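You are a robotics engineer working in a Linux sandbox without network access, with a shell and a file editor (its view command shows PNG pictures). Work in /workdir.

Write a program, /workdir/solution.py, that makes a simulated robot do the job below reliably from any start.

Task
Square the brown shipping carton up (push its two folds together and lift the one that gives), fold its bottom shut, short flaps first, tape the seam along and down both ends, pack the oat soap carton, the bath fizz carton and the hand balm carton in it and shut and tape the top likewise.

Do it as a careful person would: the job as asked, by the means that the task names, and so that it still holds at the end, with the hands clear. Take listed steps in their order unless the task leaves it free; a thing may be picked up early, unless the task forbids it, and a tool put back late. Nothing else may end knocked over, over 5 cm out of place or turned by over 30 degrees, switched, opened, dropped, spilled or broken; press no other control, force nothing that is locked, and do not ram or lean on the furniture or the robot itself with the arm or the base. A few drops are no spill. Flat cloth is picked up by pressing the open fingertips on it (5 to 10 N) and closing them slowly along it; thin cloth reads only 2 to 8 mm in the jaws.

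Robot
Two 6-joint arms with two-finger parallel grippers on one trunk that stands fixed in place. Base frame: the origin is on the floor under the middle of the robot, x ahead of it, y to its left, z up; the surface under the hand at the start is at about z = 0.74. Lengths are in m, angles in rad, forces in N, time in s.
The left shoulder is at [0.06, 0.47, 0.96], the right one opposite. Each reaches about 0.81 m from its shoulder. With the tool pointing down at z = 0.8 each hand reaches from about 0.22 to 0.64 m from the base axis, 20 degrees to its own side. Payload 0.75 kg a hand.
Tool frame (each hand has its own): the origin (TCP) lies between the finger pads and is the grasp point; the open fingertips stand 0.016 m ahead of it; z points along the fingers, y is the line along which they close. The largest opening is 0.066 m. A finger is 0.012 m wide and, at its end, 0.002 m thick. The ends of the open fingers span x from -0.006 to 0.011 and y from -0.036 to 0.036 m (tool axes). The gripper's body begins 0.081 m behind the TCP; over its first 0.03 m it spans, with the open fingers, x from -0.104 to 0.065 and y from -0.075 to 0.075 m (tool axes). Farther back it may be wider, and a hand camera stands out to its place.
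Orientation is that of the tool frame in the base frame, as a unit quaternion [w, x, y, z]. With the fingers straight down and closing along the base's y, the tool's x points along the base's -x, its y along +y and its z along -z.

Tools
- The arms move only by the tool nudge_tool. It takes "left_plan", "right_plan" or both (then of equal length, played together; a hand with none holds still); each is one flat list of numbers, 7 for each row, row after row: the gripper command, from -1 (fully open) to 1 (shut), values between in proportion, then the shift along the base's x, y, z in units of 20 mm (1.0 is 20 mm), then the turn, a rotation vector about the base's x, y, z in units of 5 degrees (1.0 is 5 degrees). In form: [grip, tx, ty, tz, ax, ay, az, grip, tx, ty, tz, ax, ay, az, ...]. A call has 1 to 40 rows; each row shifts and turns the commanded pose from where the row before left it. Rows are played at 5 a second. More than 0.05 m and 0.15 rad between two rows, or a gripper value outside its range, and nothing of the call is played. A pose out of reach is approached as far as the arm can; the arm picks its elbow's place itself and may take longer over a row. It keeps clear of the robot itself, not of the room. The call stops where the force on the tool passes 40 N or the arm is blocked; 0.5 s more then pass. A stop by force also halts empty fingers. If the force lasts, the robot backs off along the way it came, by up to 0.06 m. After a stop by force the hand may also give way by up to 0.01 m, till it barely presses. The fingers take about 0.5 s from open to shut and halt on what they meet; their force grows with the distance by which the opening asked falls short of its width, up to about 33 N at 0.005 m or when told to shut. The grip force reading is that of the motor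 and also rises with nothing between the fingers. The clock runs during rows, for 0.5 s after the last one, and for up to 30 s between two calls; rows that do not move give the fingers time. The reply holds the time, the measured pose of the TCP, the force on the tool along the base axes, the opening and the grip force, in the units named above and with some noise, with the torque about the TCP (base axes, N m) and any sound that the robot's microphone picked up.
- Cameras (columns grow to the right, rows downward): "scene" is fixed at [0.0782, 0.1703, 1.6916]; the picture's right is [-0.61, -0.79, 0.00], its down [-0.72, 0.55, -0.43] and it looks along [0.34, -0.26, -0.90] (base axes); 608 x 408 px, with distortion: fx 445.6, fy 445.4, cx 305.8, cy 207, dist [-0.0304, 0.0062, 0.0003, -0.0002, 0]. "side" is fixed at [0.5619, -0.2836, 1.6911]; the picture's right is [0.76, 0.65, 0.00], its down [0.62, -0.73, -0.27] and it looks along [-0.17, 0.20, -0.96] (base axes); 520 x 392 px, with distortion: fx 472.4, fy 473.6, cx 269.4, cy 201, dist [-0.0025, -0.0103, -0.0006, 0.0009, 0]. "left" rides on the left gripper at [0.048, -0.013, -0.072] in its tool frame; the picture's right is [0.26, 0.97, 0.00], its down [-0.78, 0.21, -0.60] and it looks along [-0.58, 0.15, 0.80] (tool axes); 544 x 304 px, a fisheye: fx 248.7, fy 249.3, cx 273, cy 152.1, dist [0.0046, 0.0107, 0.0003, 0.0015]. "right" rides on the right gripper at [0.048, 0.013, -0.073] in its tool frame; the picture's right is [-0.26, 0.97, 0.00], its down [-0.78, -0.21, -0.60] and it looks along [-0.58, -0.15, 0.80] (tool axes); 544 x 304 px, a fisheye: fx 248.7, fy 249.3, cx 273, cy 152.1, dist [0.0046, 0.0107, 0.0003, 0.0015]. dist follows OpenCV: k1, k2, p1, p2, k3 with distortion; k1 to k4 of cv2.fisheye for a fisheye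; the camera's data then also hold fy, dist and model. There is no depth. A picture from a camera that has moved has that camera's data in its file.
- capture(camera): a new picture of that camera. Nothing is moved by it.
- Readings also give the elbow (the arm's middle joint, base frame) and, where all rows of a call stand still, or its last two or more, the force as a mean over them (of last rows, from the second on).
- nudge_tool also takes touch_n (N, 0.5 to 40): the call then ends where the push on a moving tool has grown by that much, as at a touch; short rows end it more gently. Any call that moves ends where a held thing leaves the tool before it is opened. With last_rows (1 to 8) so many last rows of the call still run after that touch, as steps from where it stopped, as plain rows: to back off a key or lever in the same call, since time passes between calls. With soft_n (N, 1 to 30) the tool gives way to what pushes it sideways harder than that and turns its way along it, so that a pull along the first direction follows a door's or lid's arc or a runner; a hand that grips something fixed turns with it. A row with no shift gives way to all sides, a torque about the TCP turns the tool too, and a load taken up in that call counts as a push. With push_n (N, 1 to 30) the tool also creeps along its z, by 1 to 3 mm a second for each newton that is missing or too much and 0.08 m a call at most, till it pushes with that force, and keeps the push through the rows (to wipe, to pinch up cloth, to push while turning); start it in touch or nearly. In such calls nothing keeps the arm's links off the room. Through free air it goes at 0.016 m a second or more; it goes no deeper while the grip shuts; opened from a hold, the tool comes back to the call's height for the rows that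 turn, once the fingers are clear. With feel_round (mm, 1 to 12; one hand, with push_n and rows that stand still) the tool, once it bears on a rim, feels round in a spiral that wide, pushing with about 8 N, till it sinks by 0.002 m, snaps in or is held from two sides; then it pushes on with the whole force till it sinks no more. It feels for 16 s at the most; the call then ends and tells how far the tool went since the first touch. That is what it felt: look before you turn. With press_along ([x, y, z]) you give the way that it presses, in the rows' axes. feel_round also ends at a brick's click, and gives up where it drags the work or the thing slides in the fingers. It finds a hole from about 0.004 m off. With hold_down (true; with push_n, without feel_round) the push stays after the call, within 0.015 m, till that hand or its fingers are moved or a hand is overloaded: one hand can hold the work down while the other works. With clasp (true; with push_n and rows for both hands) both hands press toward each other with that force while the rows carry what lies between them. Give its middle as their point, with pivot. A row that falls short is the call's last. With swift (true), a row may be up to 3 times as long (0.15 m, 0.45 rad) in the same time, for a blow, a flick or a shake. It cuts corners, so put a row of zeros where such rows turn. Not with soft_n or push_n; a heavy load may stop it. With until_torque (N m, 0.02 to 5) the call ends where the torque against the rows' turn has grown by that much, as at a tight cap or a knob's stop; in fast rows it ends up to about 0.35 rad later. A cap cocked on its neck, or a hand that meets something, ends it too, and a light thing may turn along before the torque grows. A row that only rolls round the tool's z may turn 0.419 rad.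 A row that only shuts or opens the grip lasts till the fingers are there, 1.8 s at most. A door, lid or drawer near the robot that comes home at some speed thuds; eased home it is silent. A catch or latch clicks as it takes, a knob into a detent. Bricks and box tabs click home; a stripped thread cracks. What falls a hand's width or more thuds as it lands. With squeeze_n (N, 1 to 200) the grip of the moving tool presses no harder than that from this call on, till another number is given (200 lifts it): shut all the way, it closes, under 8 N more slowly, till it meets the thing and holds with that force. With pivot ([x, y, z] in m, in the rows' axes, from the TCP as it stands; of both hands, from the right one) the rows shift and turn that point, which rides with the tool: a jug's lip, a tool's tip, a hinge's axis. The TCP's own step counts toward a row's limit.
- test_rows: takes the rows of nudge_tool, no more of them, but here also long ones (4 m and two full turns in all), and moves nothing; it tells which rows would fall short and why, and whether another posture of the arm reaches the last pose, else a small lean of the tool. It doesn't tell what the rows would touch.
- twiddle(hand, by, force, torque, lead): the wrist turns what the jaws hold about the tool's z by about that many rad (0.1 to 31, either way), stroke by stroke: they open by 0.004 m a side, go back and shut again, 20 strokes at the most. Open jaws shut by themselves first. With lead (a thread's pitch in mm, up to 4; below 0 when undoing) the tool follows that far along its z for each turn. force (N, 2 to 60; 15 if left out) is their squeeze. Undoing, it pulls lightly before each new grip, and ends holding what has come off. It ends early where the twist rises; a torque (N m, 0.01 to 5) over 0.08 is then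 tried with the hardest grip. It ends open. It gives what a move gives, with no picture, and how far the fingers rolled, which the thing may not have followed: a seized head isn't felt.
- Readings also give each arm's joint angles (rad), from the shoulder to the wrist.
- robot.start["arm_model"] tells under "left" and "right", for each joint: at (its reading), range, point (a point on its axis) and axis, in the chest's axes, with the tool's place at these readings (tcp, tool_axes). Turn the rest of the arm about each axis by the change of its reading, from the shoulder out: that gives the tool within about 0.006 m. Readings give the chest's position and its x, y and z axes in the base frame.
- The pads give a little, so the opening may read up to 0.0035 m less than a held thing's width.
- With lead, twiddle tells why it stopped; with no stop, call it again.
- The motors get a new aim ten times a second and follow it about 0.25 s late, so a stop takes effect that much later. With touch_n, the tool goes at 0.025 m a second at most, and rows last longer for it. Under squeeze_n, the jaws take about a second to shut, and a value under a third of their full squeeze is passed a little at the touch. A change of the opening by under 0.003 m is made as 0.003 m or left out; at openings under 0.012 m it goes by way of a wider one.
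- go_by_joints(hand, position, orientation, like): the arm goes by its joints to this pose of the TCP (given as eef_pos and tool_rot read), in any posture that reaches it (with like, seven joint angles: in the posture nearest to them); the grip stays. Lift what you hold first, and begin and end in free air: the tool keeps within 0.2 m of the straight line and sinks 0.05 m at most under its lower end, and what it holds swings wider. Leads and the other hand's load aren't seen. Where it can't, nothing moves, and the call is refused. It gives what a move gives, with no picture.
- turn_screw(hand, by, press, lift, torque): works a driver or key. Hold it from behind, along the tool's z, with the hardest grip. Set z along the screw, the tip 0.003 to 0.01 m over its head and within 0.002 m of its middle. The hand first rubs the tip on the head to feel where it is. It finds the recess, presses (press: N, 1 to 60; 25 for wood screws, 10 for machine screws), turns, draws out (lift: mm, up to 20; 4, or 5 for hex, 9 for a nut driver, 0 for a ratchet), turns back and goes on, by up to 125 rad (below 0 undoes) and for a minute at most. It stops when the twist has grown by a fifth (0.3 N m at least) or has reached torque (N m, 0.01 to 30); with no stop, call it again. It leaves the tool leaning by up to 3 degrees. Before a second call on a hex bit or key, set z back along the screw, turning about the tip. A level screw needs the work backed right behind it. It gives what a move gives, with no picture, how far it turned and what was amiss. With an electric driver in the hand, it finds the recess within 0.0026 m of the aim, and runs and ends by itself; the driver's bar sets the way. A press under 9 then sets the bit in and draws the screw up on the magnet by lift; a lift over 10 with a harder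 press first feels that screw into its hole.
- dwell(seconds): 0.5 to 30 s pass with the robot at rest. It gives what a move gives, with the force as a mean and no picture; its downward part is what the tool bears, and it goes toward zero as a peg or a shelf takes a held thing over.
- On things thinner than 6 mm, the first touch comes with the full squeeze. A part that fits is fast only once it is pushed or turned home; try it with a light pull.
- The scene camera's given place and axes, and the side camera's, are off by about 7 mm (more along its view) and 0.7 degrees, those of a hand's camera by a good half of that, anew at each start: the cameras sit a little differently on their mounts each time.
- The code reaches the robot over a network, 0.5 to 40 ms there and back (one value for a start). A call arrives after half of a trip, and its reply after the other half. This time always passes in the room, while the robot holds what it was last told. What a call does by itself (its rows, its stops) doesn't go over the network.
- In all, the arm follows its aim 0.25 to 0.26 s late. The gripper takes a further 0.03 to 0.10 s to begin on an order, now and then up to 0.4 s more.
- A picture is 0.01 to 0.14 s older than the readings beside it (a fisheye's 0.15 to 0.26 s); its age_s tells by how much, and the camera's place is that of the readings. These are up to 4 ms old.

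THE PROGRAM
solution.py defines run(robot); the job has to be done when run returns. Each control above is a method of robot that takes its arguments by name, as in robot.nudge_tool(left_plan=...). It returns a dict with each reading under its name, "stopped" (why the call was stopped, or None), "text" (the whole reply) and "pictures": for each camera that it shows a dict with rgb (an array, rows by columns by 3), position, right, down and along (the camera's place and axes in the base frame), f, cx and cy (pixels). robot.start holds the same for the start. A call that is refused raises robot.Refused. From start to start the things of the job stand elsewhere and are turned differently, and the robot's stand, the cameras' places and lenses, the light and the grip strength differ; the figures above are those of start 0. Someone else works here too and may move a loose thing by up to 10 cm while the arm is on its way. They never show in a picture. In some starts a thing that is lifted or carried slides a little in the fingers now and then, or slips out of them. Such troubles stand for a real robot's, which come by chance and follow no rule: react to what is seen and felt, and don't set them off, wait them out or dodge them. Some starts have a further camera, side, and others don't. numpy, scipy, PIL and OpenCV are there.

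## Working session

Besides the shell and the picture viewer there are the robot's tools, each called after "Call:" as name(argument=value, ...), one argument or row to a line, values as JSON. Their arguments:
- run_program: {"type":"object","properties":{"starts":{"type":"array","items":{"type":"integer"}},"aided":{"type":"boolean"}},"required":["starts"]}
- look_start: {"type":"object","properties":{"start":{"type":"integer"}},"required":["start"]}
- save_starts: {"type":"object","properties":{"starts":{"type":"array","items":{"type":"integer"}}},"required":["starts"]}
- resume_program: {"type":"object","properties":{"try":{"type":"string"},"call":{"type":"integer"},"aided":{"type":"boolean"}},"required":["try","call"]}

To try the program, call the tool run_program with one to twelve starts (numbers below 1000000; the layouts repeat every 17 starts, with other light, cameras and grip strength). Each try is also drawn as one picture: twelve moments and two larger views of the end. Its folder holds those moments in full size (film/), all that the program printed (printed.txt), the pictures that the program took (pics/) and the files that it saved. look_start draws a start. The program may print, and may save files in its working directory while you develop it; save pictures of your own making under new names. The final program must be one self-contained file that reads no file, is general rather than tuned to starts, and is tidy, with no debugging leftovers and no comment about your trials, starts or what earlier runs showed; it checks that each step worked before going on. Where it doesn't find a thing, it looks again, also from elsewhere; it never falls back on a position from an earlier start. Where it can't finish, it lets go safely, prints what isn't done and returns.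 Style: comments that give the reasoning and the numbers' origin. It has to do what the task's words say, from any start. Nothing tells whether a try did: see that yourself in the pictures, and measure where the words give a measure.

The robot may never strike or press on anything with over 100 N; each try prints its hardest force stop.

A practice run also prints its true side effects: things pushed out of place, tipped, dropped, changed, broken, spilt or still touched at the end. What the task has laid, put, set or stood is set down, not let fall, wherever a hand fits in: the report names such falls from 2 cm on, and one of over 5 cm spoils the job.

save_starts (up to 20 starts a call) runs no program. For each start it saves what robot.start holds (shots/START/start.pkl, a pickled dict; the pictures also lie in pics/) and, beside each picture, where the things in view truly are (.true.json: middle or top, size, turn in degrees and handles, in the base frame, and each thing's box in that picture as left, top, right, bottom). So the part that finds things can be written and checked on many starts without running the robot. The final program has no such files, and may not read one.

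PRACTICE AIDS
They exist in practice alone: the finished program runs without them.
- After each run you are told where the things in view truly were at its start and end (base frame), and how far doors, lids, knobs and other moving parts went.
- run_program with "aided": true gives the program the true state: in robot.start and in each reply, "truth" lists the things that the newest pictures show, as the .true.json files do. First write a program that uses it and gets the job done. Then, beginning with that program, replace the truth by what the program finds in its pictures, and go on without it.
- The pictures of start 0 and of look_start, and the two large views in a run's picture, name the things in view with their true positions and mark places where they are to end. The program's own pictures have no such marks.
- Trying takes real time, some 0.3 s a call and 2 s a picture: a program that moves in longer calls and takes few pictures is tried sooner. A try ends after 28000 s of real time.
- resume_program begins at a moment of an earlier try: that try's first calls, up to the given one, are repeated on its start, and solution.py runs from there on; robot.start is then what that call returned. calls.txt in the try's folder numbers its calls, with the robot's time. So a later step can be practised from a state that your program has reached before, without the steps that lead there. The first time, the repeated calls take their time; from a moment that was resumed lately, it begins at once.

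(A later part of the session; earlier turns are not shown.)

```bash
cd /workdir && cat src/0* src/10_geometry.py src/20_arm.py
```

```text
import itertools
from dataclasses import dataclass, field, replace
from functools import partial

import cv2
import numpy as np
from scipy.ndimage import gaussian_filter, maximum_filter
from scipy.spatial import cKDTree
from scipy.spatial.transform import Rotation

# ======================================================================================
# Geometry. Lengths are in metres, angles in radians, forces in newtons.
# ======================================================================================

DEG = np.pi / 180
X, Y, Z = np.eye(3)
TABLE = 0.74  # the calibration is shifted so that the table top lies exactly here


class Trouble(Exception):
    """A step did not work; the text says what was seen or felt."""


def vec(*numbers):
    return np.array(numbers, float)


def length(v):
    return np.linalg.norm(v, axis=-1)


def unit(v):
    return v / length(v)[..., None]


def wrapped(angle, period=2 * np.pi):
    return (angle + period / 2) % period - period / 2


def turned(rotation_vector):
    return Rotation.from_rotvec(rotation_vector).as_matrix()


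def turn_of(R):
    return Rotation.from_matrix(R).as_rotvec()


def turn_about(k, angle):
    """The turn about axis k, for one angle or an array of them."""
    R = np.zeros(np.shape(angle) + (3, 3))
    R[..., k, k], R[..., k - 1, k - 2], R[..., k - 2, k - 1] = 1, np.sin(angle), -np.sin(angle)
    R[..., k - 1, k - 1] = R[..., k - 2, k - 2] = np.cos(angle)
    return R


Rx, Ry, Rz = (partial(turn_about, k) for k in range(3))


def axes_from(z, x):
    """Axes with the given z, and x as near to the given one as can be."""
    z = unit(z)
    x = unit(x - z * (x @ z))
    return np.column_stack([x, np.cross(z, x), z])


DOWN = axes_from(-Z, -X)


def slanted(heading, slant, spin=0.0):
    """Tool axes for fingers that slant from straight down toward `heading` (degrees).

    Without spin the fingers close along a level line; at 90 degrees, in the upright plane.
    """
    return Rz(heading * DEG) @ Ry(-slant * DEG) @ DOWN @ Rz(spin * DEG)


@dataclass(frozen=True)
class Frame:
    """A place and three axes. Called with local coordinates, it gives the point."""

    p: np.ndarray
    R: np.ndarray

    def __call__(self, *local):
        return self.p + self.R @ local

    def __matmul__(self, other):
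        return Frame(self(*other.p), self.R @ other.R)

    def inverse(self):
        return Frame(-self.R.T @ self.p, self.R.T)

    def local(self, points):
        return (points - self.p) @ self.R

    def world(self, points):
        return points @ self.R.T + self.p

    @property
    def yaw(self):
        return np.arctan2(self.R[1, 0], self.R[0, 0])


def on_table(x, y, yaw, height=0.0):
    return Frame(vec(x, y, TABLE + height), Rz(yaw))


BASE = Frame(np.zeros(3), np.eye(3))


class Block:
    """A cuboid between two corners that are given in a frame."""

    def __init__(self, low, high, frame=BASE):
        self.half = np.subtract(high, low) / 2
        self.frame = Frame(frame(*(low + self.half)), frame.R)

    def distance(self, points):
        """From each point to the surface; below zero inside."""
        d = np.abs(self.frame.local(points)) - self.half
        return length(np.maximum(d, 0)) + np.minimum(d.max(-1), 0)

    def skin(self, spacing=0.016):
        """Points all over the surface."""
        ticks = [np.linspace(-1, 1, int(2 * h / spacing) + 2) for h in self.half]
        grid = np.array(list(itertools.product(*ticks)))
        return self.frame.world(grid[np.abs(grid).max(1) == 1] * self.half)


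def clearance(points, blocks):
    """The least distance of the points from the blocks; exact only under 0.05 m."""
    low, high = points.min(0), points.max(0)
    middle, radius = (low + high) / 2, length(high - low) / 2
    near = [b for b in blocks if b.distance(middle) < radius + 0.05]
    return min([0.05] + [b.distance(points).min() for b in near])
# ======================================================================================
# The arms
# ======================================================================================

# Link lengths and joint ranges are those of robot.start["arm_model"]. The reading's third
# joint is fixed at zero and left out. All poses in this program are of the fingertips.
UPPER_ARM = vec(0.0595, 0, 0.3)
FOREARM, WRIST_TO_TIP, TCP_TO_TIP = 0.3, 0.216, 0.016
CRANK = np.arctan2(UPPER_ARM[0], UPPER_ARM[2])
LOWEST = vec(-3.054, -1.815, CRANK + 10 * DEG, -3.054, -1.833, -3.054)  # elbow never straight
HIGHEST = vec(3.054, 1.222, 3.107, 3.054, 2.199, 3.054)
SWING = vec(0.5, 0.5, 0.4, 0.2, 0.2, 0.12)  # about how far the hand moves for each joint's radian
WIDEST = 0.066

# The joints act as springs with dry friction. STIFFNESS (N m per rad) is the force reading
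# over the joints' lag; DRAG is the lag that is left after a move in free air.
STIFFNESS = vec(68, 220, 260, 54, 86, 13)
DRAG = vec(0.2, 0.5, 0.4, 0.1, 0.2, 0.1) * DEG
SAG = 8.0  # the arms also droop as if this weight hung from the wrist

# The right gripper, measured in pictures, in mm from the fingertips along the tool's axes.
# The left one is its mirror image.
GRIPPER = np.vstack([Block(vec(*low) / 1000, vec(*high) / 1000).skin() for low, high in (
    ((-35, -75, -118), (30, 75, -97)),     # finger rail
    ((30, 0, -114), (65, 28, -78)),        # hand camera
    ((-42, -25, -151), (20, 25, -116)),    # motor
    ((-122, -28, -154), (-40, 28, -114)),  # bracket with a second, larger camera
    ((-30, -36, -231), (30, 36, -151)))])  # wrist
# One finger: a chisel of 12 x 2 mm that swells to 56 x 26 mm over its first 54 mm.
FINGER = np.array([(side * (0.006 + 0.022 * swell), back * (0.002 + 0.024 * swell), -depth)
                   for depth in np.arange(0, 0.098, 0.009)
                   for swell in [min(1, depth / 0.054)]
                   for side in (-1, 0, 1) for back in (0, 1)])
SLEEVE = 0.028 * Rz(np.arange(8) * np.pi / 4) @ X  # a ring round the forearm

# Where the hand cameras nominally sit, in the same axes (from the cameras' own data).
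MOUNT = {"left": Frame(vec(0.048, -0.013, -0.089), turned([-0.544, -0.419, 1.264])),
         "right": Frame(vec(0.048, 0.013, -0.089), turned([-0.448, -0.583, 1.760]))}


@dataclass(frozen=True)
class Aim:
    """What a hand is to do: fingertip place, tool axes, opening, and a force to exert."""

    tip: np.ndarray
    R: np.ndarray
    gap: float = 0.0
    push: np.ndarray = field(default_factory=lambda: np.zeros(3))

    def but(self, **changes):
        return replace(self, **changes)

    def shifted(self, step):
        return replace(self, tip=self.tip + step)

    def toward(self, other, part):
        return Aim(self.tip + part * (other.tip - self.tip),
                   turned(part * turn_of(other.R @ self.R.T)) @ self.R,
                   self.gap + part * (other.gap - self.gap),
                   self.push + part * (other.push - self.push))

    def within(self, frame, swivel=0.0, spin=0.0):
        """This aim was given in `frame`; the same in the base frame. The hand may also be
        turned (degrees) about the upright through its tips, and about its own axis."""
        R = Rz(swivel * DEG) @ self.R @ Rz(spin * DEG) if swivel or spin else self.R
        return Aim(frame(*self.tip), frame.R @ R, self.gap, frame.R @ self.push)


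class Arm:
    """One arm: its kinematics, its calibration, its last readings and its last order."""

    def __init__(self, name):
        self.name = name
        self.side = 1 if name == "right" else -1  # also the end of the carton that it works at
        self.shoulder = vec(0.06, -0.47 * self.side, 0.96)
        # Six joint offsets, the camera's shift and turn on its mount, the base's shift.
        self.errors = np.zeros(15)
        self.slack = np.zeros(6)    # -1 to 1: which way each joint's friction last resisted
        self.bias = np.zeros(6)     # correction of place and turn, found by `Rig.trim`
        self.contact = np.zeros(3)  # where an aim's force acts, in the tool's axes
        self.load = None            # (middle in the tool's axes, weight) of a held thing
        self.held = None            # points on a held thing, in the tool's axes
        self.aim = self.wanted = self.ordered = None
        self.angles = self.residue = self.force = self.gap = None

    # ---- kinematics

    def links(self, q, nominal=False):
        """Fingertip frame, then a point on each joint's axis and that axis."""
        shoulder = self.shoulder if nominal else self.shoulder + self.errors[12:]
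        upper = Rz(self.side * q[0]) @ Ry(q[1])
        fore = upper @ Ry(q[2])
        rolled = fore @ Rz(self.side * q[3])
        R = rolled @ Ry(q[4]) @ Rz(self.side * q[5])
        elbow = shoulder + upper @ UPPER_ARM
        wrist = elbow + FOREARM * fore[:, 2]
        points = np.array([shoulder, shoulder, elbow, elbow, wrist, wrist])
        axes = np.array([self.side * Z, upper[:, 1], upper[:, 1], self.side * fore[:, 2],
                         rolled[:, 1], self.side * R[:, 2]])
        return Frame(wrist + WRIST_TO_TIP * R[:, 2], R), points, axes

    def jacobian(self, q, point):
        _, points, axes = self.links(q)
        return np.vstack([np.cross(axes, point - points).T, axes.T])

    def solve(self, tip, R, bend=1):
        """Joint angles for one pose or many. `bend` is the sign of the wrist's bend."""
        x, y, z = np.moveaxis(tip - WRIST_TO_TIP * R[..., 2] - self.shoulder - self.errors[12:], -1, 0)
        upper, out = length(UPPER_ARM), np.hypot(x, y)
        cosine = (out ** 2 + z ** 2 - upper ** 2 - FOREARM ** 2) / (2 * upper * FOREARM)
        elbow = np.arccos(np.clip(cosine, -1, 1))
        waist = np.arctan2(y, x)
        lift = np.arctan2(out, z) - np.arctan2(FOREARM * np.sin(elbow), upper + FOREARM * np.cos(elbow))
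        M = Ry(-lift - elbow) @ Rz(-waist) @ R
        return np.stack([self.side * waist, lift - CRANK, elbow + CRANK,
                         self.side * np.arctan2(bend * M[..., 1, 2], bend * M[..., 0, 2]),
                         bend * np.arccos(np.clip(M[..., 2, 2], -1, 1)),
                         self.side * np.arctan2(bend * M[..., 2, 1], -bend * M[..., 2, 0])], -1)

    def room(self, q):
        """The least angle left to a joint's end, or to a straight wrist (which is singular)."""
        read = q - self.errors[:6]
        return min(np.min(read - LOWEST), np.min(HIGHEST - read), np.min(np.abs(read[..., 4])))

    def best_bend(self, aims):
        """The room along a path, and the bend that gives it. A joint that jumps has none."""
        tips, turns = np.array([a.tip for a in aims]), np.array([a.R for a in aims])
        paths = {bend: self.solve(tips, turns, bend) for bend in (1, -1)}
        return max((-1 if (np.abs(np.diff(q, axis=0)) > np.pi / 2).any() else self.room(q), bend)
                   for bend, q in paths.items())

    def shape(self, q, gap, bare=0.0):
        """Points on forearm, gripper and what it holds, without the fingers' first `bare` m."""
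        hand, (_, _, elbow, _, wrist, _), axes = self.links(q)
        finger = FINGER[FINGER[:, 2] <= -bare] + gap / 2 * Y
        own = [GRIPPER * (1, self.side, 1), finger, finger * (1, -1, 1)]
        if self.held is not None:
            own.append(self.held)
        ring = SLEEVE @ axes_from(axes[3], axes[2]).T
        forearm = np.linspace(elbow, wrist, 12)[:, None] + ring
        return np.vstack([hand.world(np.vstack(own)), forearm.reshape(-1, 3)])

    # ---- readings

    def take(self, reply):
        self.angles = np.delete(reply[self.name + "_joint angles"], 2)
        tcp = self.links(self.angles, nominal=True)[0](0, 0, -TCP_TO_TIP)
        self.residue = reply[self.name + "_eef_pos"] - tcp  # the place is read more finely
        self.force = np.array(reply[self.name + "_wrist_force"])
        self.gap = reply[self.name + "_width"]

    @property
    def q(self):
        return self.angles + self.errors[:6]

    @property
    def frame(self):
        hand = self.links(self.q)[0]
        return Frame(hand.p + self.residue, hand.R)

    @property
    def tip(self):
        return self.frame.p

    @property
    def bend(self):
        return 1 if self.wanted[4] >= 0 else -1

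    def accept_pose(self):
        """After a stop, the robot's order is the pose that the arm has reached."""
        self.aim = Aim(self.tip, self.frame.R, self.aim.gap if self.aim else min(self.gap, WIDEST))
        self.wanted, self.ordered = self.q, self.links(self.angles, nominal=True)[0]
        self.bias, self.slack = np.zeros(6), np.zeros(6)

    # ---- orders

    def order(self, aim, bend=None):
        """The joint angles and the pose to ask for, so that the true hand does `aim`."""
        tip, R = aim.tip + self.bias[:3], turned(self.bias[3:]) @ aim.R
        q = min((self.solve(tip, R, b) for b in ([bend] if bend else [1, -1])),
                key=lambda option: np.abs(option - self.wanted).sum())
        # A force comes from winding the joints' springs up by its torque.
        forces = [(self.contact, aim.push), (-WRIST_TO_TIP * Z, SAG * Z)]
        if self.load:
            forces.append((self.load[0], self.load[1] * Z))
        q = q + sum(force @ self.jacobian(q, tip + R @ point)[:3] for point, force in forces) / STIFFNESS
        # Friction changes sides within the first quarter of a degree of a joint's move.
        self.slack = np.clip(self.slack + (q - self.wanted) / (0.25 * DEG), -1, 1)
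        self.aim, self.wanted = aim, q
        angles = q - self.errors[:6] + self.slack * DRAG
        self.ordered = self.links(angles, nominal=True)[0]
        return angles, self.ordered


def listed(way):
    return way if isinstance(way, list) else [way]


def tcp_of(frame):
    return frame(0, 0, -TCP_TO_TIP)


class Rig:
    """Both arms, and the blocks that they have to keep clear of."""

    def __init__(self, robot):
        self.robot = robot
        self.left, self.right = self.arms = Arm("left"), Arm("right")
        self.sounds = ""
        self.random = np.random.default_rng(0)
        # The robot's platform overhangs the table, 0.1 m higher, up to x = 0.183.
        self.things = {"table": [Block((0, -1, 0.5), (1.2, 1, TABLE))],
                       "platform": [Block((-0.25, -0.65, 0.77), (0.186, 0.65, 0.842))]}
        for arm in self.arms:
            arm.take(robot.start)
            arm.accept_pose()

    def blocks(self, *without):
        return [b for name, blocks in self.things.items() if name not in without for b in blocks]

    def other(self, arm):
        return self.left if arm is self.right else self.right

    def call(self, control, **arguments):
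        try:
            reply = getattr(self.robot, control)(**arguments)
        except self.robot.Refused as why:
            for arm in self.arms:
                arm.accept_pose()
            raise Trouble(f"the robot refused a move: {why}") from None
        if "left_eef_pos" in reply:
            for arm in self.arms:
                arm.take(reply)
        self.sounds += "".join(line for line in reply["text"].split("\n") if "heard" in line)
        return reply

    def move(self, ways, step=0.02, turn=5 * DEG, rest=1, stops=(), **options):
        """Lead one hand or both through aims, {arm: aim or list of aims}, in straight lines.

        A row takes 0.2 s, so `step` and `turn` set the speed. Returns why the robot stopped,
        if that is among the expected `stops`; any other stop is trouble.
        """
        ways = {arm: [arm.aim] + listed(way) for arm, way in ways.items()}
        rows = []
        for legs in zip(*(zip(way, way[1:]) for way in ways.values())):
            count = 1 + int(max(max(length(b.tip - a.tip) / step, length(turn_of(b.R @ a.R.T)) / turn,
                                    length(b.push - a.push) / 3) for a, b in legs) - 1e-6)
            rows += [[a.toward(b, (k + 1) / count) for a, b in legs] for k in range(count)]
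        rows += rows[-1:] * rest
        while rows:
            plans = {arm: [] for arm in ways}
            while rows and max(map(len, plans.values())) < 7 * 34:  # at most 40 rows a call
                self.add_row(plans, rows.pop(0))
            reply = self.call("nudge_tool", **{a.name + "_plan": p for a, p in plans.items()}, **options)
            for arm in ways:
                if reply["stopped"] or f"{arm.name} hand out of reach" in reply["text"]:
                    arm.accept_pose()
            if reply["stopped"]:
                if any(expected in reply["stopped"] for expected in stops):
                    return reply["stopped"]
                raise Trouble(reply["stopped"])
        return None

    @staticmethod
    def add_row(plans, aims):
        """One row for each hand, in nudge_tool's units; cut up if it is longer than allowed."""
        steps = []
        for arm, aim in zip(plans, aims):
            before = arm.ordered
            after = arm.order(aim)[1]
            steps.append((tcp_of(after) - tcp_of(before), turn_of(after.R @ before.R.T)))
        count = 1 + int(max(max(length(shift) / 0.045, length(turn) / 0.14) for shift, turn in steps))
        for plan, aim, (shift, turn) in zip(plans.values(), aims, steps):
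            grip = np.clip(1 - 2 * aim.gap / WIDEST, -1, 1)
            plan += [float(n) for n in (grip, *shift / count / 0.02, *turn / count / (5 * DEG))] * count

    def trim(self, *arms, tries=2, within=0.0015, only=None):
        """Correct the orders by what the hands still miss; along one direction if `only`."""
        for _ in range(tries):
            todo = []
            for arm in arms:
                miss = np.r_[arm.aim.tip - arm.tip, turn_of(arm.aim.R @ arm.frame.R.T)]
                if only is not None:
                    miss = np.r_[only * (miss[:3] @ only), 0, 0, 0]
                if length(miss[:3]) > within or length(miss[3:]) > 1 * DEG:
                    arm.bias = arm.bias + miss
                    todo.append(arm)
            if not todo:
                return
            self.move({arm: arm.aim for arm in todo}, rest=2)

    def bear(self, arm, normal):
        """In contact the surface decides where the tips are. Move the order along its normal
        to there, so that the hand presses with just the force of its aim."""
        for _ in range(3):
            beyond = (arm.tip - arm.aim.tip - arm.bias[:3]) @ normal
            if abs(beyond) > 0.0007:
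                arm.bias = arm.bias + np.r_[beyond * normal, 0, 0, 0]
                self.move({arm: arm.aim}, rest=2)

    def grip(self, arm, gap, **options):
        self.move({arm: arm.aim.but(gap=gap)}, rest=2, stops=("held thing",), **options)

    # ---- moves through free air

    def travel(self, arm, aim, bend=None):
        """Take a hand to an aim by its joints, round whatever is in the way."""
        if abs(aim.gap - arm.aim.gap) > 0.002 and arm.held is None:
            self.move({arm: arm.aim.but(gap=aim.gap)}, rest=0)
        bends = [bend] if bend else sorted((1, -1), key=lambda b: b != arm.bend)
        goals = [q for q in (arm.solve(aim.tip, aim.R, b) for b in bends) if arm.room(q) > 0]
        if not goals:
            raise Trouble(f"the {arm.name} hand cannot reach {aim.tip.round(2)}")
        route = self.route(arm, goals[0], aim.gap)
        arm.bias = np.zeros(6)
        for start, end in zip(route, route[1:]):
            # Short legs keep go_by_joints on the line in joint space that was checked.
            legs = 1 + int(np.max(np.abs(end - start) / vec(45, 45, 45, 100, 70, 200) / DEG))
            for q in np.linspace(start, end, legs + 1)[1:]:
                hand = arm.links(q)[0]
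                angles, ordered = arm.order(Aim(hand.p, hand.R, aim.gap), 1 if q[4] >= 0 else -1)
                reply = self.call("go_by_joints", hand=arm.name, position=tcp_of(ordered).tolist(),
                                  orientation=np.roll(Rotation.from_matrix(ordered.R).as_quat(), 1).tolist(),
                                  like=np.insert(angles, 2, 0).tolist())
                if reply["stopped"]:
                    arm.accept_pose()
                    raise Trouble(reply["stopped"])

    def route(self, arm, goal, gap):
        """Joint angles from here to `goal`: straight if that is free, else over random stations."""
        blocks, other = self.blocks(), self.other(arm)
        neighbour = cKDTree(other.shape(other.q, other.gap))

        def free(q):
            points = arm.shape(q, gap)
            return min(clearance(points, blocks), neighbour.query(points, distance_upper_bound=0.05)[0].min())

        start = arm.solve(arm.aim.tip, arm.aim.R, arm.bend)
        ends = [(q, free(q) - 0.003) for q in (start, goal)]

        def passable(a, b):
            # 25 mm of room, but less near an end that has less itself.
            line = np.linspace(a, b, 3 + int(np.abs(b - a) @ SWING / 0.025))
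            return all(free(q) >= min([0.025] + [room + 0.03 * np.abs(q - end).max() for end, room in ends])
                       for q in self.random.permutation(line))

        def station(near, scatter):
            hand = arm.links(near)[0]
            q = arm.solve(hand.p + self.random.uniform(0.03, 0.2) * Z, hand.R, 1 if near[4] >= 0 else -1)
            return q + scatter * self.random.normal(size=6) * vec(0.3, 0.2, 0.2, 0.4, 0.3, 0.4)

        if passable(start, goal):
            return [start, goal]
        trees = [[start]], [[goal]]
        for attempt in range(600):
            grown, facing = trees[attempt % 2], trees[1 - attempt % 2]
            branch = grown[self.random.integers(len(grown))]
            q = station(branch[-1], min(1.5, attempt / 40))
            if len(branch) < 4 and arm.room(q) > 3 * DEG and passable(branch[-1], q):
                grown.append(branch + [q])
                for match in sorted(facing, key=len)[:8]:
                    if passable(q, match[-1]):
                        return (branch + [q] + match[::-1])[::1 if attempt % 2 == 0 else -1]
        raise Trouble(f"no free way for the {arm.name} hand")

    def park(self, *arms):
        """High up and out at the side, where a hand is in nobody's way."""
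        for arm in arms:
            self.travel(arm, Aim(vec(0.3, -0.45 * arm.side, 1.03), DOWN, arm.aim.gap), bend=1)cat: 'src/0*': No such file or directory
```

```bash
cd /workdir && cat src/10_geometry.py src/20_arm.py > /dev/null; cat src/30_camera.py src/40_vision.py
```

```text
# ======================================================================================
# The hand cameras and their calibration
# ======================================================================================

class View:
    """A picture from a hand's camera, with the readings that tell where it was taken."""

    def __init__(self, rig, arm, rest=2):
        rig.move({arm: arm.aim}, rest=rest)  # the picture is up to 0.26 s older than the readings
        picture = rig.call("capture", camera=arm.name)["pictures"][arm.name]
        self.arm, self.rgb, self.dist = arm, picture["rgb"], picture["dist"]
        self.focal, self.centre = vec(picture["f"], picture["fy"]), vec(picture["cx"], picture["cy"])
        self.angles, self.residue, self.gap = arm.angles, arm.residue, arm.gap
        self.place()
        self.develop()

    def develop(self):
        """Colours as logarithms, which shadows only shift, and a mask without the robot."""
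        rgb = cv2.GaussianBlur(self.rgb.astype(np.float32), (0, 0), 0.8)
        red, green, blue = np.moveaxis(np.log(rgb + 12), -1, 0)
        # Wood, card and tape differ only in warmth; tint is whatever leads off that line.
        self.warmth = red - blue
        self.tint = red - green - 0.43 * self.warmth
        self.tones = np.dstack([(red + green + blue) / 3, 2.5 * self.warmth, 3 * self.tint])
        grey = (np.abs(self.tint) < 0.12) & (np.abs(self.warmth) < 0.2)
        dark = (rgb.max(-1) < np.where(grey, 105, 45)).astype(np.uint8)
        robot = cv2.morphologyEx(dark, cv2.MORPH_OPEN, np.ones((5, 5), np.uint8))
        self.clear = 1 - cv2.dilate(robot, np.ones((7, 7), np.uint8))

    def place(self):
        errors = self.arm.errors
        hand, mount = self.arm.links(self.angles + errors[:6])[0], MOUNT[self.arm.name]
        self.hand = Frame(hand.p + self.residue, hand.R)
        self.eye = self.hand @ Frame(mount.p + errors[6:9], turned(errors[9:12]) @ mount.R)

    def spread(self, angle):
        """The fisheye's distortion factor at an angle off its axis."""
        return 1 + sum(k * angle ** (2 * n + 2) for n, k in enumerate(self.dist))

    def pixels(self, points):
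        local = self.eye.local(points)
        out = length(local[..., :2]) + 1e-12
        angle = np.arctan2(out, local[..., 2])
        return local[..., :2] * (angle * self.spread(angle) / out)[..., None] * self.focal + self.centre

    def read(self, image, pixels):
        """What an image of this view holds at rows of pixels, and where that can be trusted."""
        x, y = np.moveaxis(pixels.astype(np.float32), -1, 0)
        return cv2.remap(image, x, y, cv2.INTER_LINEAR), cv2.remap(self.clear, x, y, cv2.INTER_NEAREST) > 0

    def bearings(self, pixels):
        """Unit rays in the camera's own axes."""
        flat = (pixels - self.centre) / self.focal
        angle = out = length(flat) + 1e-12
        for _ in range(6):
            angle = out / self.spread(angle)
        return np.concatenate([flat * (np.sin(angle) / out)[..., None], np.cos(angle)[..., None]], -1)


def looking(arm, eye, target, roll=0.0):
    """The aim that puts a hand's camera at `eye` with `target` in view above the fingers."""
    mount = MOUNT[arm.name]
    sight = mount.R @ vec(0, -np.sin(14 * DEG), np.cos(14 * DEG))
    R = axes_from(target - eye, Rz(roll * DEG) @ -X - Z / 2) @ axes_from(sight, X).T
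    return Aim(eye - R @ mount.p, R, WIDEST)


def features(views):
    """SIFT features of one camera's views, except on the fingers, which are dark in them all."""
    lit = np.percentile([v.rgb.max(-1) for v in views], 80, axis=0) > 95
    mask = cv2.erode(lit.astype(np.uint8), np.ones((9, 9), np.uint8))
    sift = cv2.SIFT_create(1500, contrastThreshold=0.015, enable_precise_upscale=True)
    found = []
    for view in views:
        points, looks = sift.detectAndCompute(cv2.cvtColor(view.rgb, cv2.COLOR_RGB2GRAY), mask)
        if len(points) > 10:
            found.append((view, view.bearings(np.array([p.pt for p in points])),
                          np.sqrt(looks / looks.sum(1, keepdims=True))))
    return found


def matches(first, second, gate, ratio):
    """Bearings of features that look alike and whose rays pass within `gate` rad of each other."""
    (a, bearings_a, looks_a), (b, bearings_b, looks_b) = first, second
    rays_a, rays_b, base = bearings_a @ a.eye.R.T, bearings_b @ b.eye.R.T, unit(b.eye.p - a.eye.p)
    normals = unit(np.cross(base, rays_a))
    meet = ((np.abs(normals @ rays_b.T) < gate) & (np.cross(normals, base) @ rays_b.T > 0)
            & ((rays_a @ base)[:, None] > rays_b @ base - gate))
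    unlike = np.sqrt(np.maximum(2 - 2 * np.where(meet, looks_a @ looks_b.T, 0), 0))
    rows = np.arange(len(unlike))
    best, second_best = np.argpartition(unlike, 1, axis=1)[:, :2].T
    good = ((unlike[rows, best] < np.minimum(0.42, ratio * unlike[rows, second_best]))
            & (unlike.argmin(0)[best] == rows))
    return bearings_a[good], bearings_b[best[good]]


def calibrate(rig, views):
    """Find both arms' errors from the rule that two rays to one feature must meet.

    The readings are off by degrees at the wrist, which is centimetres at the fingertips, but
    mostly as constant offsets of the joints. Returns the features' places.
    """
    found = [f for arm in rig.arms for f in features([v for v in views if v.arm is arm])]
    # How large the errors are expected to be, after the robot's description.
    prior = np.tile(np.repeat([1.2 * DEG, 3 * DEG, 0.0025, 0.3 * DEG, 0.004], 3), 2)

    def leverage(view):
        """How the camera's place and turn change with each of the 30 errors."""
        own = np.hstack([view.arm.jacobian(view.angles + view.arm.errors[:6], view.eye.p),
                         np.kron(np.eye(2), view.hand.R), np.eye(6, 3)])
        return np.hstack([own * (view.arm is arm) for arm in rig.arms])

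    # Each round matches anew within a narrower gate, and tolerates ever smaller misses (rad).
    for gate, ratio, tolerances in ((0.2, 0.72, np.geomspace(0.06, 0.004, 10)),
                                    (0.02, 0.75, np.geomspace(0.008, 0.003, 4)),
                                    (0.008, 0.8, np.geomspace(0.003, 0.002, 4))):
        pairs = [(a[0], b[0], *matches(a, b, gate, ratio)) for a, b in itertools.combinations(found, 2)
                 if length(a[0].eye.p - b[0].eye.p) > 0.03]
        pairs = [pair for pair in pairs if len(pair[2]) >= 5]
        if len(pairs) < len(views):
            raise Trouble("too few features to calibrate the arms")
        for tolerance in tolerances:
            errors = np.concatenate([arm.errors for arm in rig.arms])
            normal, slope, places = np.diag(prior ** -2), errors / prior ** 2, []
            levers = {view: leverage(view) for view in views}
            for first, second, a, b in pairs:
                a, b, base = a @ first.eye.R.T, b @ second.eye.R.T, second.eye.p - first.eye.p
                na, nb, ab = np.cross(base, a), np.cross(base, b), np.cross(a, b)
                size = np.hypot(length(na), length(nb))[:, None]
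                miss = (ab @ base)[:, None] / size
                by_base = ab - miss * (np.cross(a, na) + np.cross(b, nb)) / size
                by_a = np.cross(a, -nb - miss * np.cross(na, base) / size)
                by_b = np.cross(b, na - miss * np.cross(nb, base) / size)
                J = (np.hstack([-by_base, by_a]) @ levers[first] + np.hstack([by_base, by_b]) @ levers[second]) / size
                weighted = J / (1 + (miss / tolerance) ** 2) ** 2 / (3 * tolerance) ** 2
                normal, slope = normal + weighted.T @ J, slope + weighted.T @ miss[:, 0]
                sure = (np.abs(miss[:, 0]) < tolerance) & (length(ab) > 0.15)
                places.append((first.eye.p + a * ((nb * ab).sum(1) / length(ab) ** 2)[:, None])[sure])
            rig.left.errors, rig.right.errors = np.split(errors - np.linalg.solve(normal, slope), 2)
            for view in views:
                view.place()
    return np.vstack(places)


# Camera place, spot looked at on the table, and roll in degrees. The set swings every joint
# widely, as the calibration needs, and stays 0.16 m above the table. It shows the goods
# (left), the carton (middle) and the tape gun (right) from at least three sides each.
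SURVEY = {
    "left": ((0.21, 0.34, 1.16, 0.43, 0.19, 70), (0.28, 0.39, 0.98, 0.47, -0.16, 80),
             (0.45, 0.40, 0.99, 0.49, -0.06, 30), (0.25, 0.31, 0.96, 0.51, -0.20, -70),
             (0.32, 0.11, 0.98, 0.46, -0.22, -70), (0.35, 0.07, 1.03, 0.51, -0.16, -70),
             (0.39, -0.04, 1.11, 0.45, -0.21, 80), (0.38, 0.03, 1.11, 0.41, 0.13, 60),
             (0.30, 0.18, 1.16, 0.46, 0.16, -70)),
    "right": ((0.35, -0.04, 1.01, 0.47, -0.07, 10), (0.35, -0.15, 1.03, 0.49, -0.13, 80),
              (0.41, -0.13, 1.09, 0.53, -0.72, -70), (0.37, -0.27, 1.16, 0.57, -0.62, -50),
              (0.22, -0.28, 1.03, 0.50, -0.14, -80), (0.21, -0.35, 0.99, 0.52, -0.12, -80),
              (0.21, -0.53, 0.96, 0.55, -0.20, 80), (0.23, -0.60, 0.99, 0.49, -0.05, -30),
              (0.38, -0.60, 1.22, 0.53, -0.46, -70))}


def survey(rig, scatter=0.0):
    """Look round with each hand in turn; `scatter` varies the places for a second round."""
    views = []
    for arm in rig.right, rig.left:
        rig.park(rig.other(arm))
        for *eye, x, y, roll in SURVEY[arm.name]:
            eye = eye + scatter * rig.random.uniform((-1, -1, 0), (0, 1, 1))
            rig.travel(arm, looking(arm, eye, vec(x, y, TABLE), roll), bend=1)
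            views.append(View(rig, arm))
    return views
# ======================================================================================
# Finding known shapes in pictures. A shape is an array of parallelograms, four corners
# each: their borders are the edges to look for, and they hide what lies behind them.
# ======================================================================================

def plate(corner, first, second):
    return corner + np.array([0 * first, first, first + second, second])


def line(start, end):
    return np.array([start, end, end, start], float)


def cuboid(size, middle=(0, 0, 0)):
    sides = np.diag(size)
    return np.array([plate(middle - sides.sum(0) / 2 + far * sides[k], sides[k - 1], sides[k - 2])
                     for k in range(3) for far in (0, 1)])


def ring(radius, middle):
    points = middle + radius * Rz(np.linspace(0, 2 * np.pi, 25)) @ X
    return np.array([line(a, b) for a, b in zip(points, points[1:])])


def edges_of(shape):
    return np.stack([shape, np.roll(shape, -1, 1)], 2).reshape(-1, 2, 3)


def stations(shape, spacing):
    """Evenly spaced spots on the shape's distinct edges: which edge, and how far along it."""
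    edges = edges_of(shape)
    spans = length(edges[:, 1] - edges[:, 0])
    distinct = np.unique(edges.mean(1).round(4), axis=0, return_index=True)[1]
    counts = [(k, max(1, int(spans[k] / spacing))) for k in distinct if spans[k] > 0.002]
    return (np.concatenate([np.full(n, k) for k, n in counts]),
            np.concatenate([0.06 + 0.88 * (np.arange(n) + 0.5) / n for _, n in counts]))


def points_on(shape, which, part):
    start, end = np.moveaxis(edges_of(shape)[which], 1, 0)
    return start + (end - start) * part[:, None], unit(end - start)


def hidden(eye, points, shape):
    """Which points lie more than 3 mm behind one of the shape's plates."""
    corner, first, second = shape[:, 0], shape[:, 1] - shape[:, 0], shape[:, 3] - shape[:, 0]
    normal, rays = np.cross(first, second), points - eye
    part = ((corner - eye) * normal).sum(1) / (rays @ normal.T + 1e-15)
    hit = eye + part[..., None] * rays[:, None] - corner
    behind = (part > 0) & ((1 - part) * length(rays)[:, None] > 0.003)
    for across in np.cross(second, normal), np.cross(normal, first):
        share = (hit * across).sum(2) / (length(normal) ** 2 + 1e-15)
        behind &= np.abs(share - 0.5) < 0.49
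    return behind.any(1)


def edge_candidates(view, image, points, tangents, reach):
    """Look across each point's edge, `reach` pixels either way, for steps in the image.

    Returns the unit normals in the picture, the steps' offsets and weights, and which points
    could be looked at.
    """
    pixels = view.pixels(points)
    along = view.pixels(points + 0.001 * tangents) - pixels
    normals = unit(along[:, ::-1] * (1, -1) + 1e-9)
    offsets = np.arange(-reach - 1.5, reach + 1.6, 0.5)
    across = pixels[:, None] + normals[:, None] * offsets[:, None]
    strips, valid = zip(*(view.read(image, across + k * normals[:, None, ::-1] * (1, -1)) for k in (-2, 0, 2)))
    strip, valid = np.atleast_3d(np.mean(strips, 0)), np.all(valid, 0)
    steps = length(strip[:, 4:] - strip[:, :-4]) * (valid[:, 4:] & valid[:, :-4])
    before, step, after = steps[:, :-2], steps[:, 1:-1], steps[:, 2:]
    peak = (step >= before) & (step > after) & (before > 0) & (after > 0)
    refined = offsets[3:-3] + 0.25 * peak * (before - after) / np.minimum(before - 2 * step + after, -1e-6)
    # Steps under 0.04 are grain; above 0.2 they all count much the same.
    weights = peak * np.clip((step - 0.04) / (step + 0.1), 0, 1)
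    return normals, refined, weights, valid[:, len(offsets) // 2] & (length(along) > 0.15)


def fit(shape_at, guess, spread, images, reaches=(12, 8, 5, 3, 2.5), behind=()):
    """Adjust the numbers of `shape_at(*numbers)` until its edges lie on those in the images.

    `spread` is how far off each guess may be, `images` maps views to what is searched in them,
    and `behind` holds further plates that block the sight. Returns the numbers, the share of
    the visible edges that was found, and the numbers' uncertainty.
    """
    numbers, spread = np.array(guess, float), np.array(spread, float)
    for reach in reaches:
        shape = shape_at(*numbers)
        spots = stations(shape, 0.007)
        points, tangents = points_on(shape, *spots)
        nudged = np.array([points_on(shape_at(*(numbers + 0.001 * step)), *spots)[0] for step in np.diag(spread)])
        rows = []
        for view, image in images.items():
            seen = ~hidden(view.eye.p, points, np.array([*shape, *behind])) & (view.eye.local(points)[:, 2] > 0.02)
            if seen.any():
                normals, offsets, weights, usable = edge_candidates(view, image, points[seen], tangents[seen], reach)
                J = ((view.pixels(nudged[:, seen]) - view.pixels(points[seen])) * normals).sum(2).T / 0.001
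                if usable.any():
                    rows.append((J[usable], offsets[usable], weights[usable]))
        if not rows:
            return numbers, 0.0, spread
        J, offsets, weights = map(np.vstack, zip(*rows))
        change = np.zeros(len(numbers))
        for blur in np.geomspace(0.6 * reach, max(0.8, 0.2 * reach), 6):
            likely = weights * np.exp(-0.5 * ((offsets - (J @ change)[:, None]) / blur) ** 2)
            weighted = J.T / (likely.sum(1) + 0.15) / (2 * blur) ** 2
            normal = weighted * likely.sum(1) @ J + np.eye(len(numbers))
            change = np.linalg.solve(normal, weighted @ (likely * offsets).sum(1) - (numbers - guess) / spread)
        numbers = numbers + change * spread
    found = (likely.max(1) > 0.15).sum() / (len(likely) + 10)
    return numbers, found, spread * np.sqrt(np.diag(np.linalg.inv(normal)))


def tones(views):
    return {view: view.tones for view in views}


def level_grid(middle, reach, height, cell):
    steps = np.arange(-round(reach / cell), round(reach / cell) + 1) * cell
    return np.stack(np.broadcast_arrays(middle[0] + steps[:, None], middle[1] + steps, height), -1)


def likely_places(shape, views, middle, reach, yaws, count=4):
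    """The best (x, y, yaw) for a shape on the table, by trying all within `reach` of `middle`.

    The pictures are laid onto the plane of each level edge. A step there counts for the shape
    if it runs the edge's way, and against it if it runs across, so that clutter cancels.
    """
    cell = 0.003
    points, tangents = points_on(shape, *stations(shape, 0.015))
    level = np.abs(tangents[:, 2]) < 0.1
    points, tangents = points[level], tangents[level]
    span = 2 * round(reach / cell) + 1
    margin = int(length(points[:, :2]).max() / cell) + 1
    heights, layers = (points[:, 2] / 0.008).round(), {}
    for height in set(heights):
        grid = level_grid(middle, reach + margin * cell, TABLE + points[heights == height, 2].mean(), cell)
        total, seen = 0, 1
        for view in views:
            image, valid = view.read(cv2.GaussianBlur(view.tones, (0, 0), 1), view.pixels(grid))
            valid = cv2.erode(valid.astype(np.uint8), np.ones((3, 3), np.uint8))
            slope = np.gradient(image, axis=0) + 1j * np.gradient(image, axis=1)
            total, seen = total + valid * (slope ** 2).sum(2) / (length(slope) ** 2 + 0.04 ** 2), seen + valid
        layers[height] = gaussian_filter(total / seen, 1.2)
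    scores = np.zeros((len(yaws), span, span))
    for score, yaw in zip(scores, yaws):
        cells = (points @ Rz(yaw).T / cell).round().astype(int) + margin
        turns = np.exp(-2j * (np.arctan2(tangents[:, 1], tangents[:, 0]) + yaw))
        for (i, j, _), turn, height in zip(cells, turns, heights):
            score -= (layers[height][i:i + span, j:j + span] * turn).real
    peaks = np.argwhere(scores == maximum_filter(scores, (5, 9, 9)))
    best = peaks[np.argsort(-scores[tuple(peaks.T)])[:count]]
    return [(*(middle[:2] + (peak[1:] - span // 2) * cell), yaws[peak[0]]) for peak in best]


# Each colour is a set of conditions on warmth and tint, met where they are above zero.
COLOURS = {"yellow": lambda w, t: (-0.11 - t, (w - 0.3) / 2, t + 0.43 * w + 0.12),
           "purple": lambda w, t: (t - 0.13, 0.05 - w),
           "teal": lambda w, t: ((-0.35 - w) / 2, -0.15 - t),
           "red": lambda w, t: ((t - 0.25) / 2, (w - 0.5) / 2),
           "orange": lambda w, t: ((w - 0.75) / 2, t + 0.17)}


def painted(views, colour):
    """For each view an image that is 1 on the colour and 0 elsewhere, with the print filled in."""
    return {view: cv2.morphologyEx(np.clip(np.min(COLOURS[colour](view.warmth, view.tint), 0) / 0.12 + 0.5, 0, 1),
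                                   cv2.MORPH_CLOSE, np.ones((5, 5), np.uint8)) for view in views}


def patches(images, middle, reach, height):
    """Patches of a level plane on which most views show the colour, largest first."""
    grid = level_grid(middle, reach, height, 0.004)
    votes, seen = 0, 0.3
    for view, image in images.items():
        colour, valid = view.read(image, view.pixels(grid))
        valid = valid * unit(view.eye.p - grid)[..., 2] ** 2  # steep views tell the most
        votes, seen = votes + valid * colour, seen + valid
    count, labels = cv2.connectedComponents((votes / seen > 0.5).astype(np.uint8))
    return sorted((grid[labels == k] for k in range(1, count) if (labels == k).sum() > 25), key=len, reverse=True)
```

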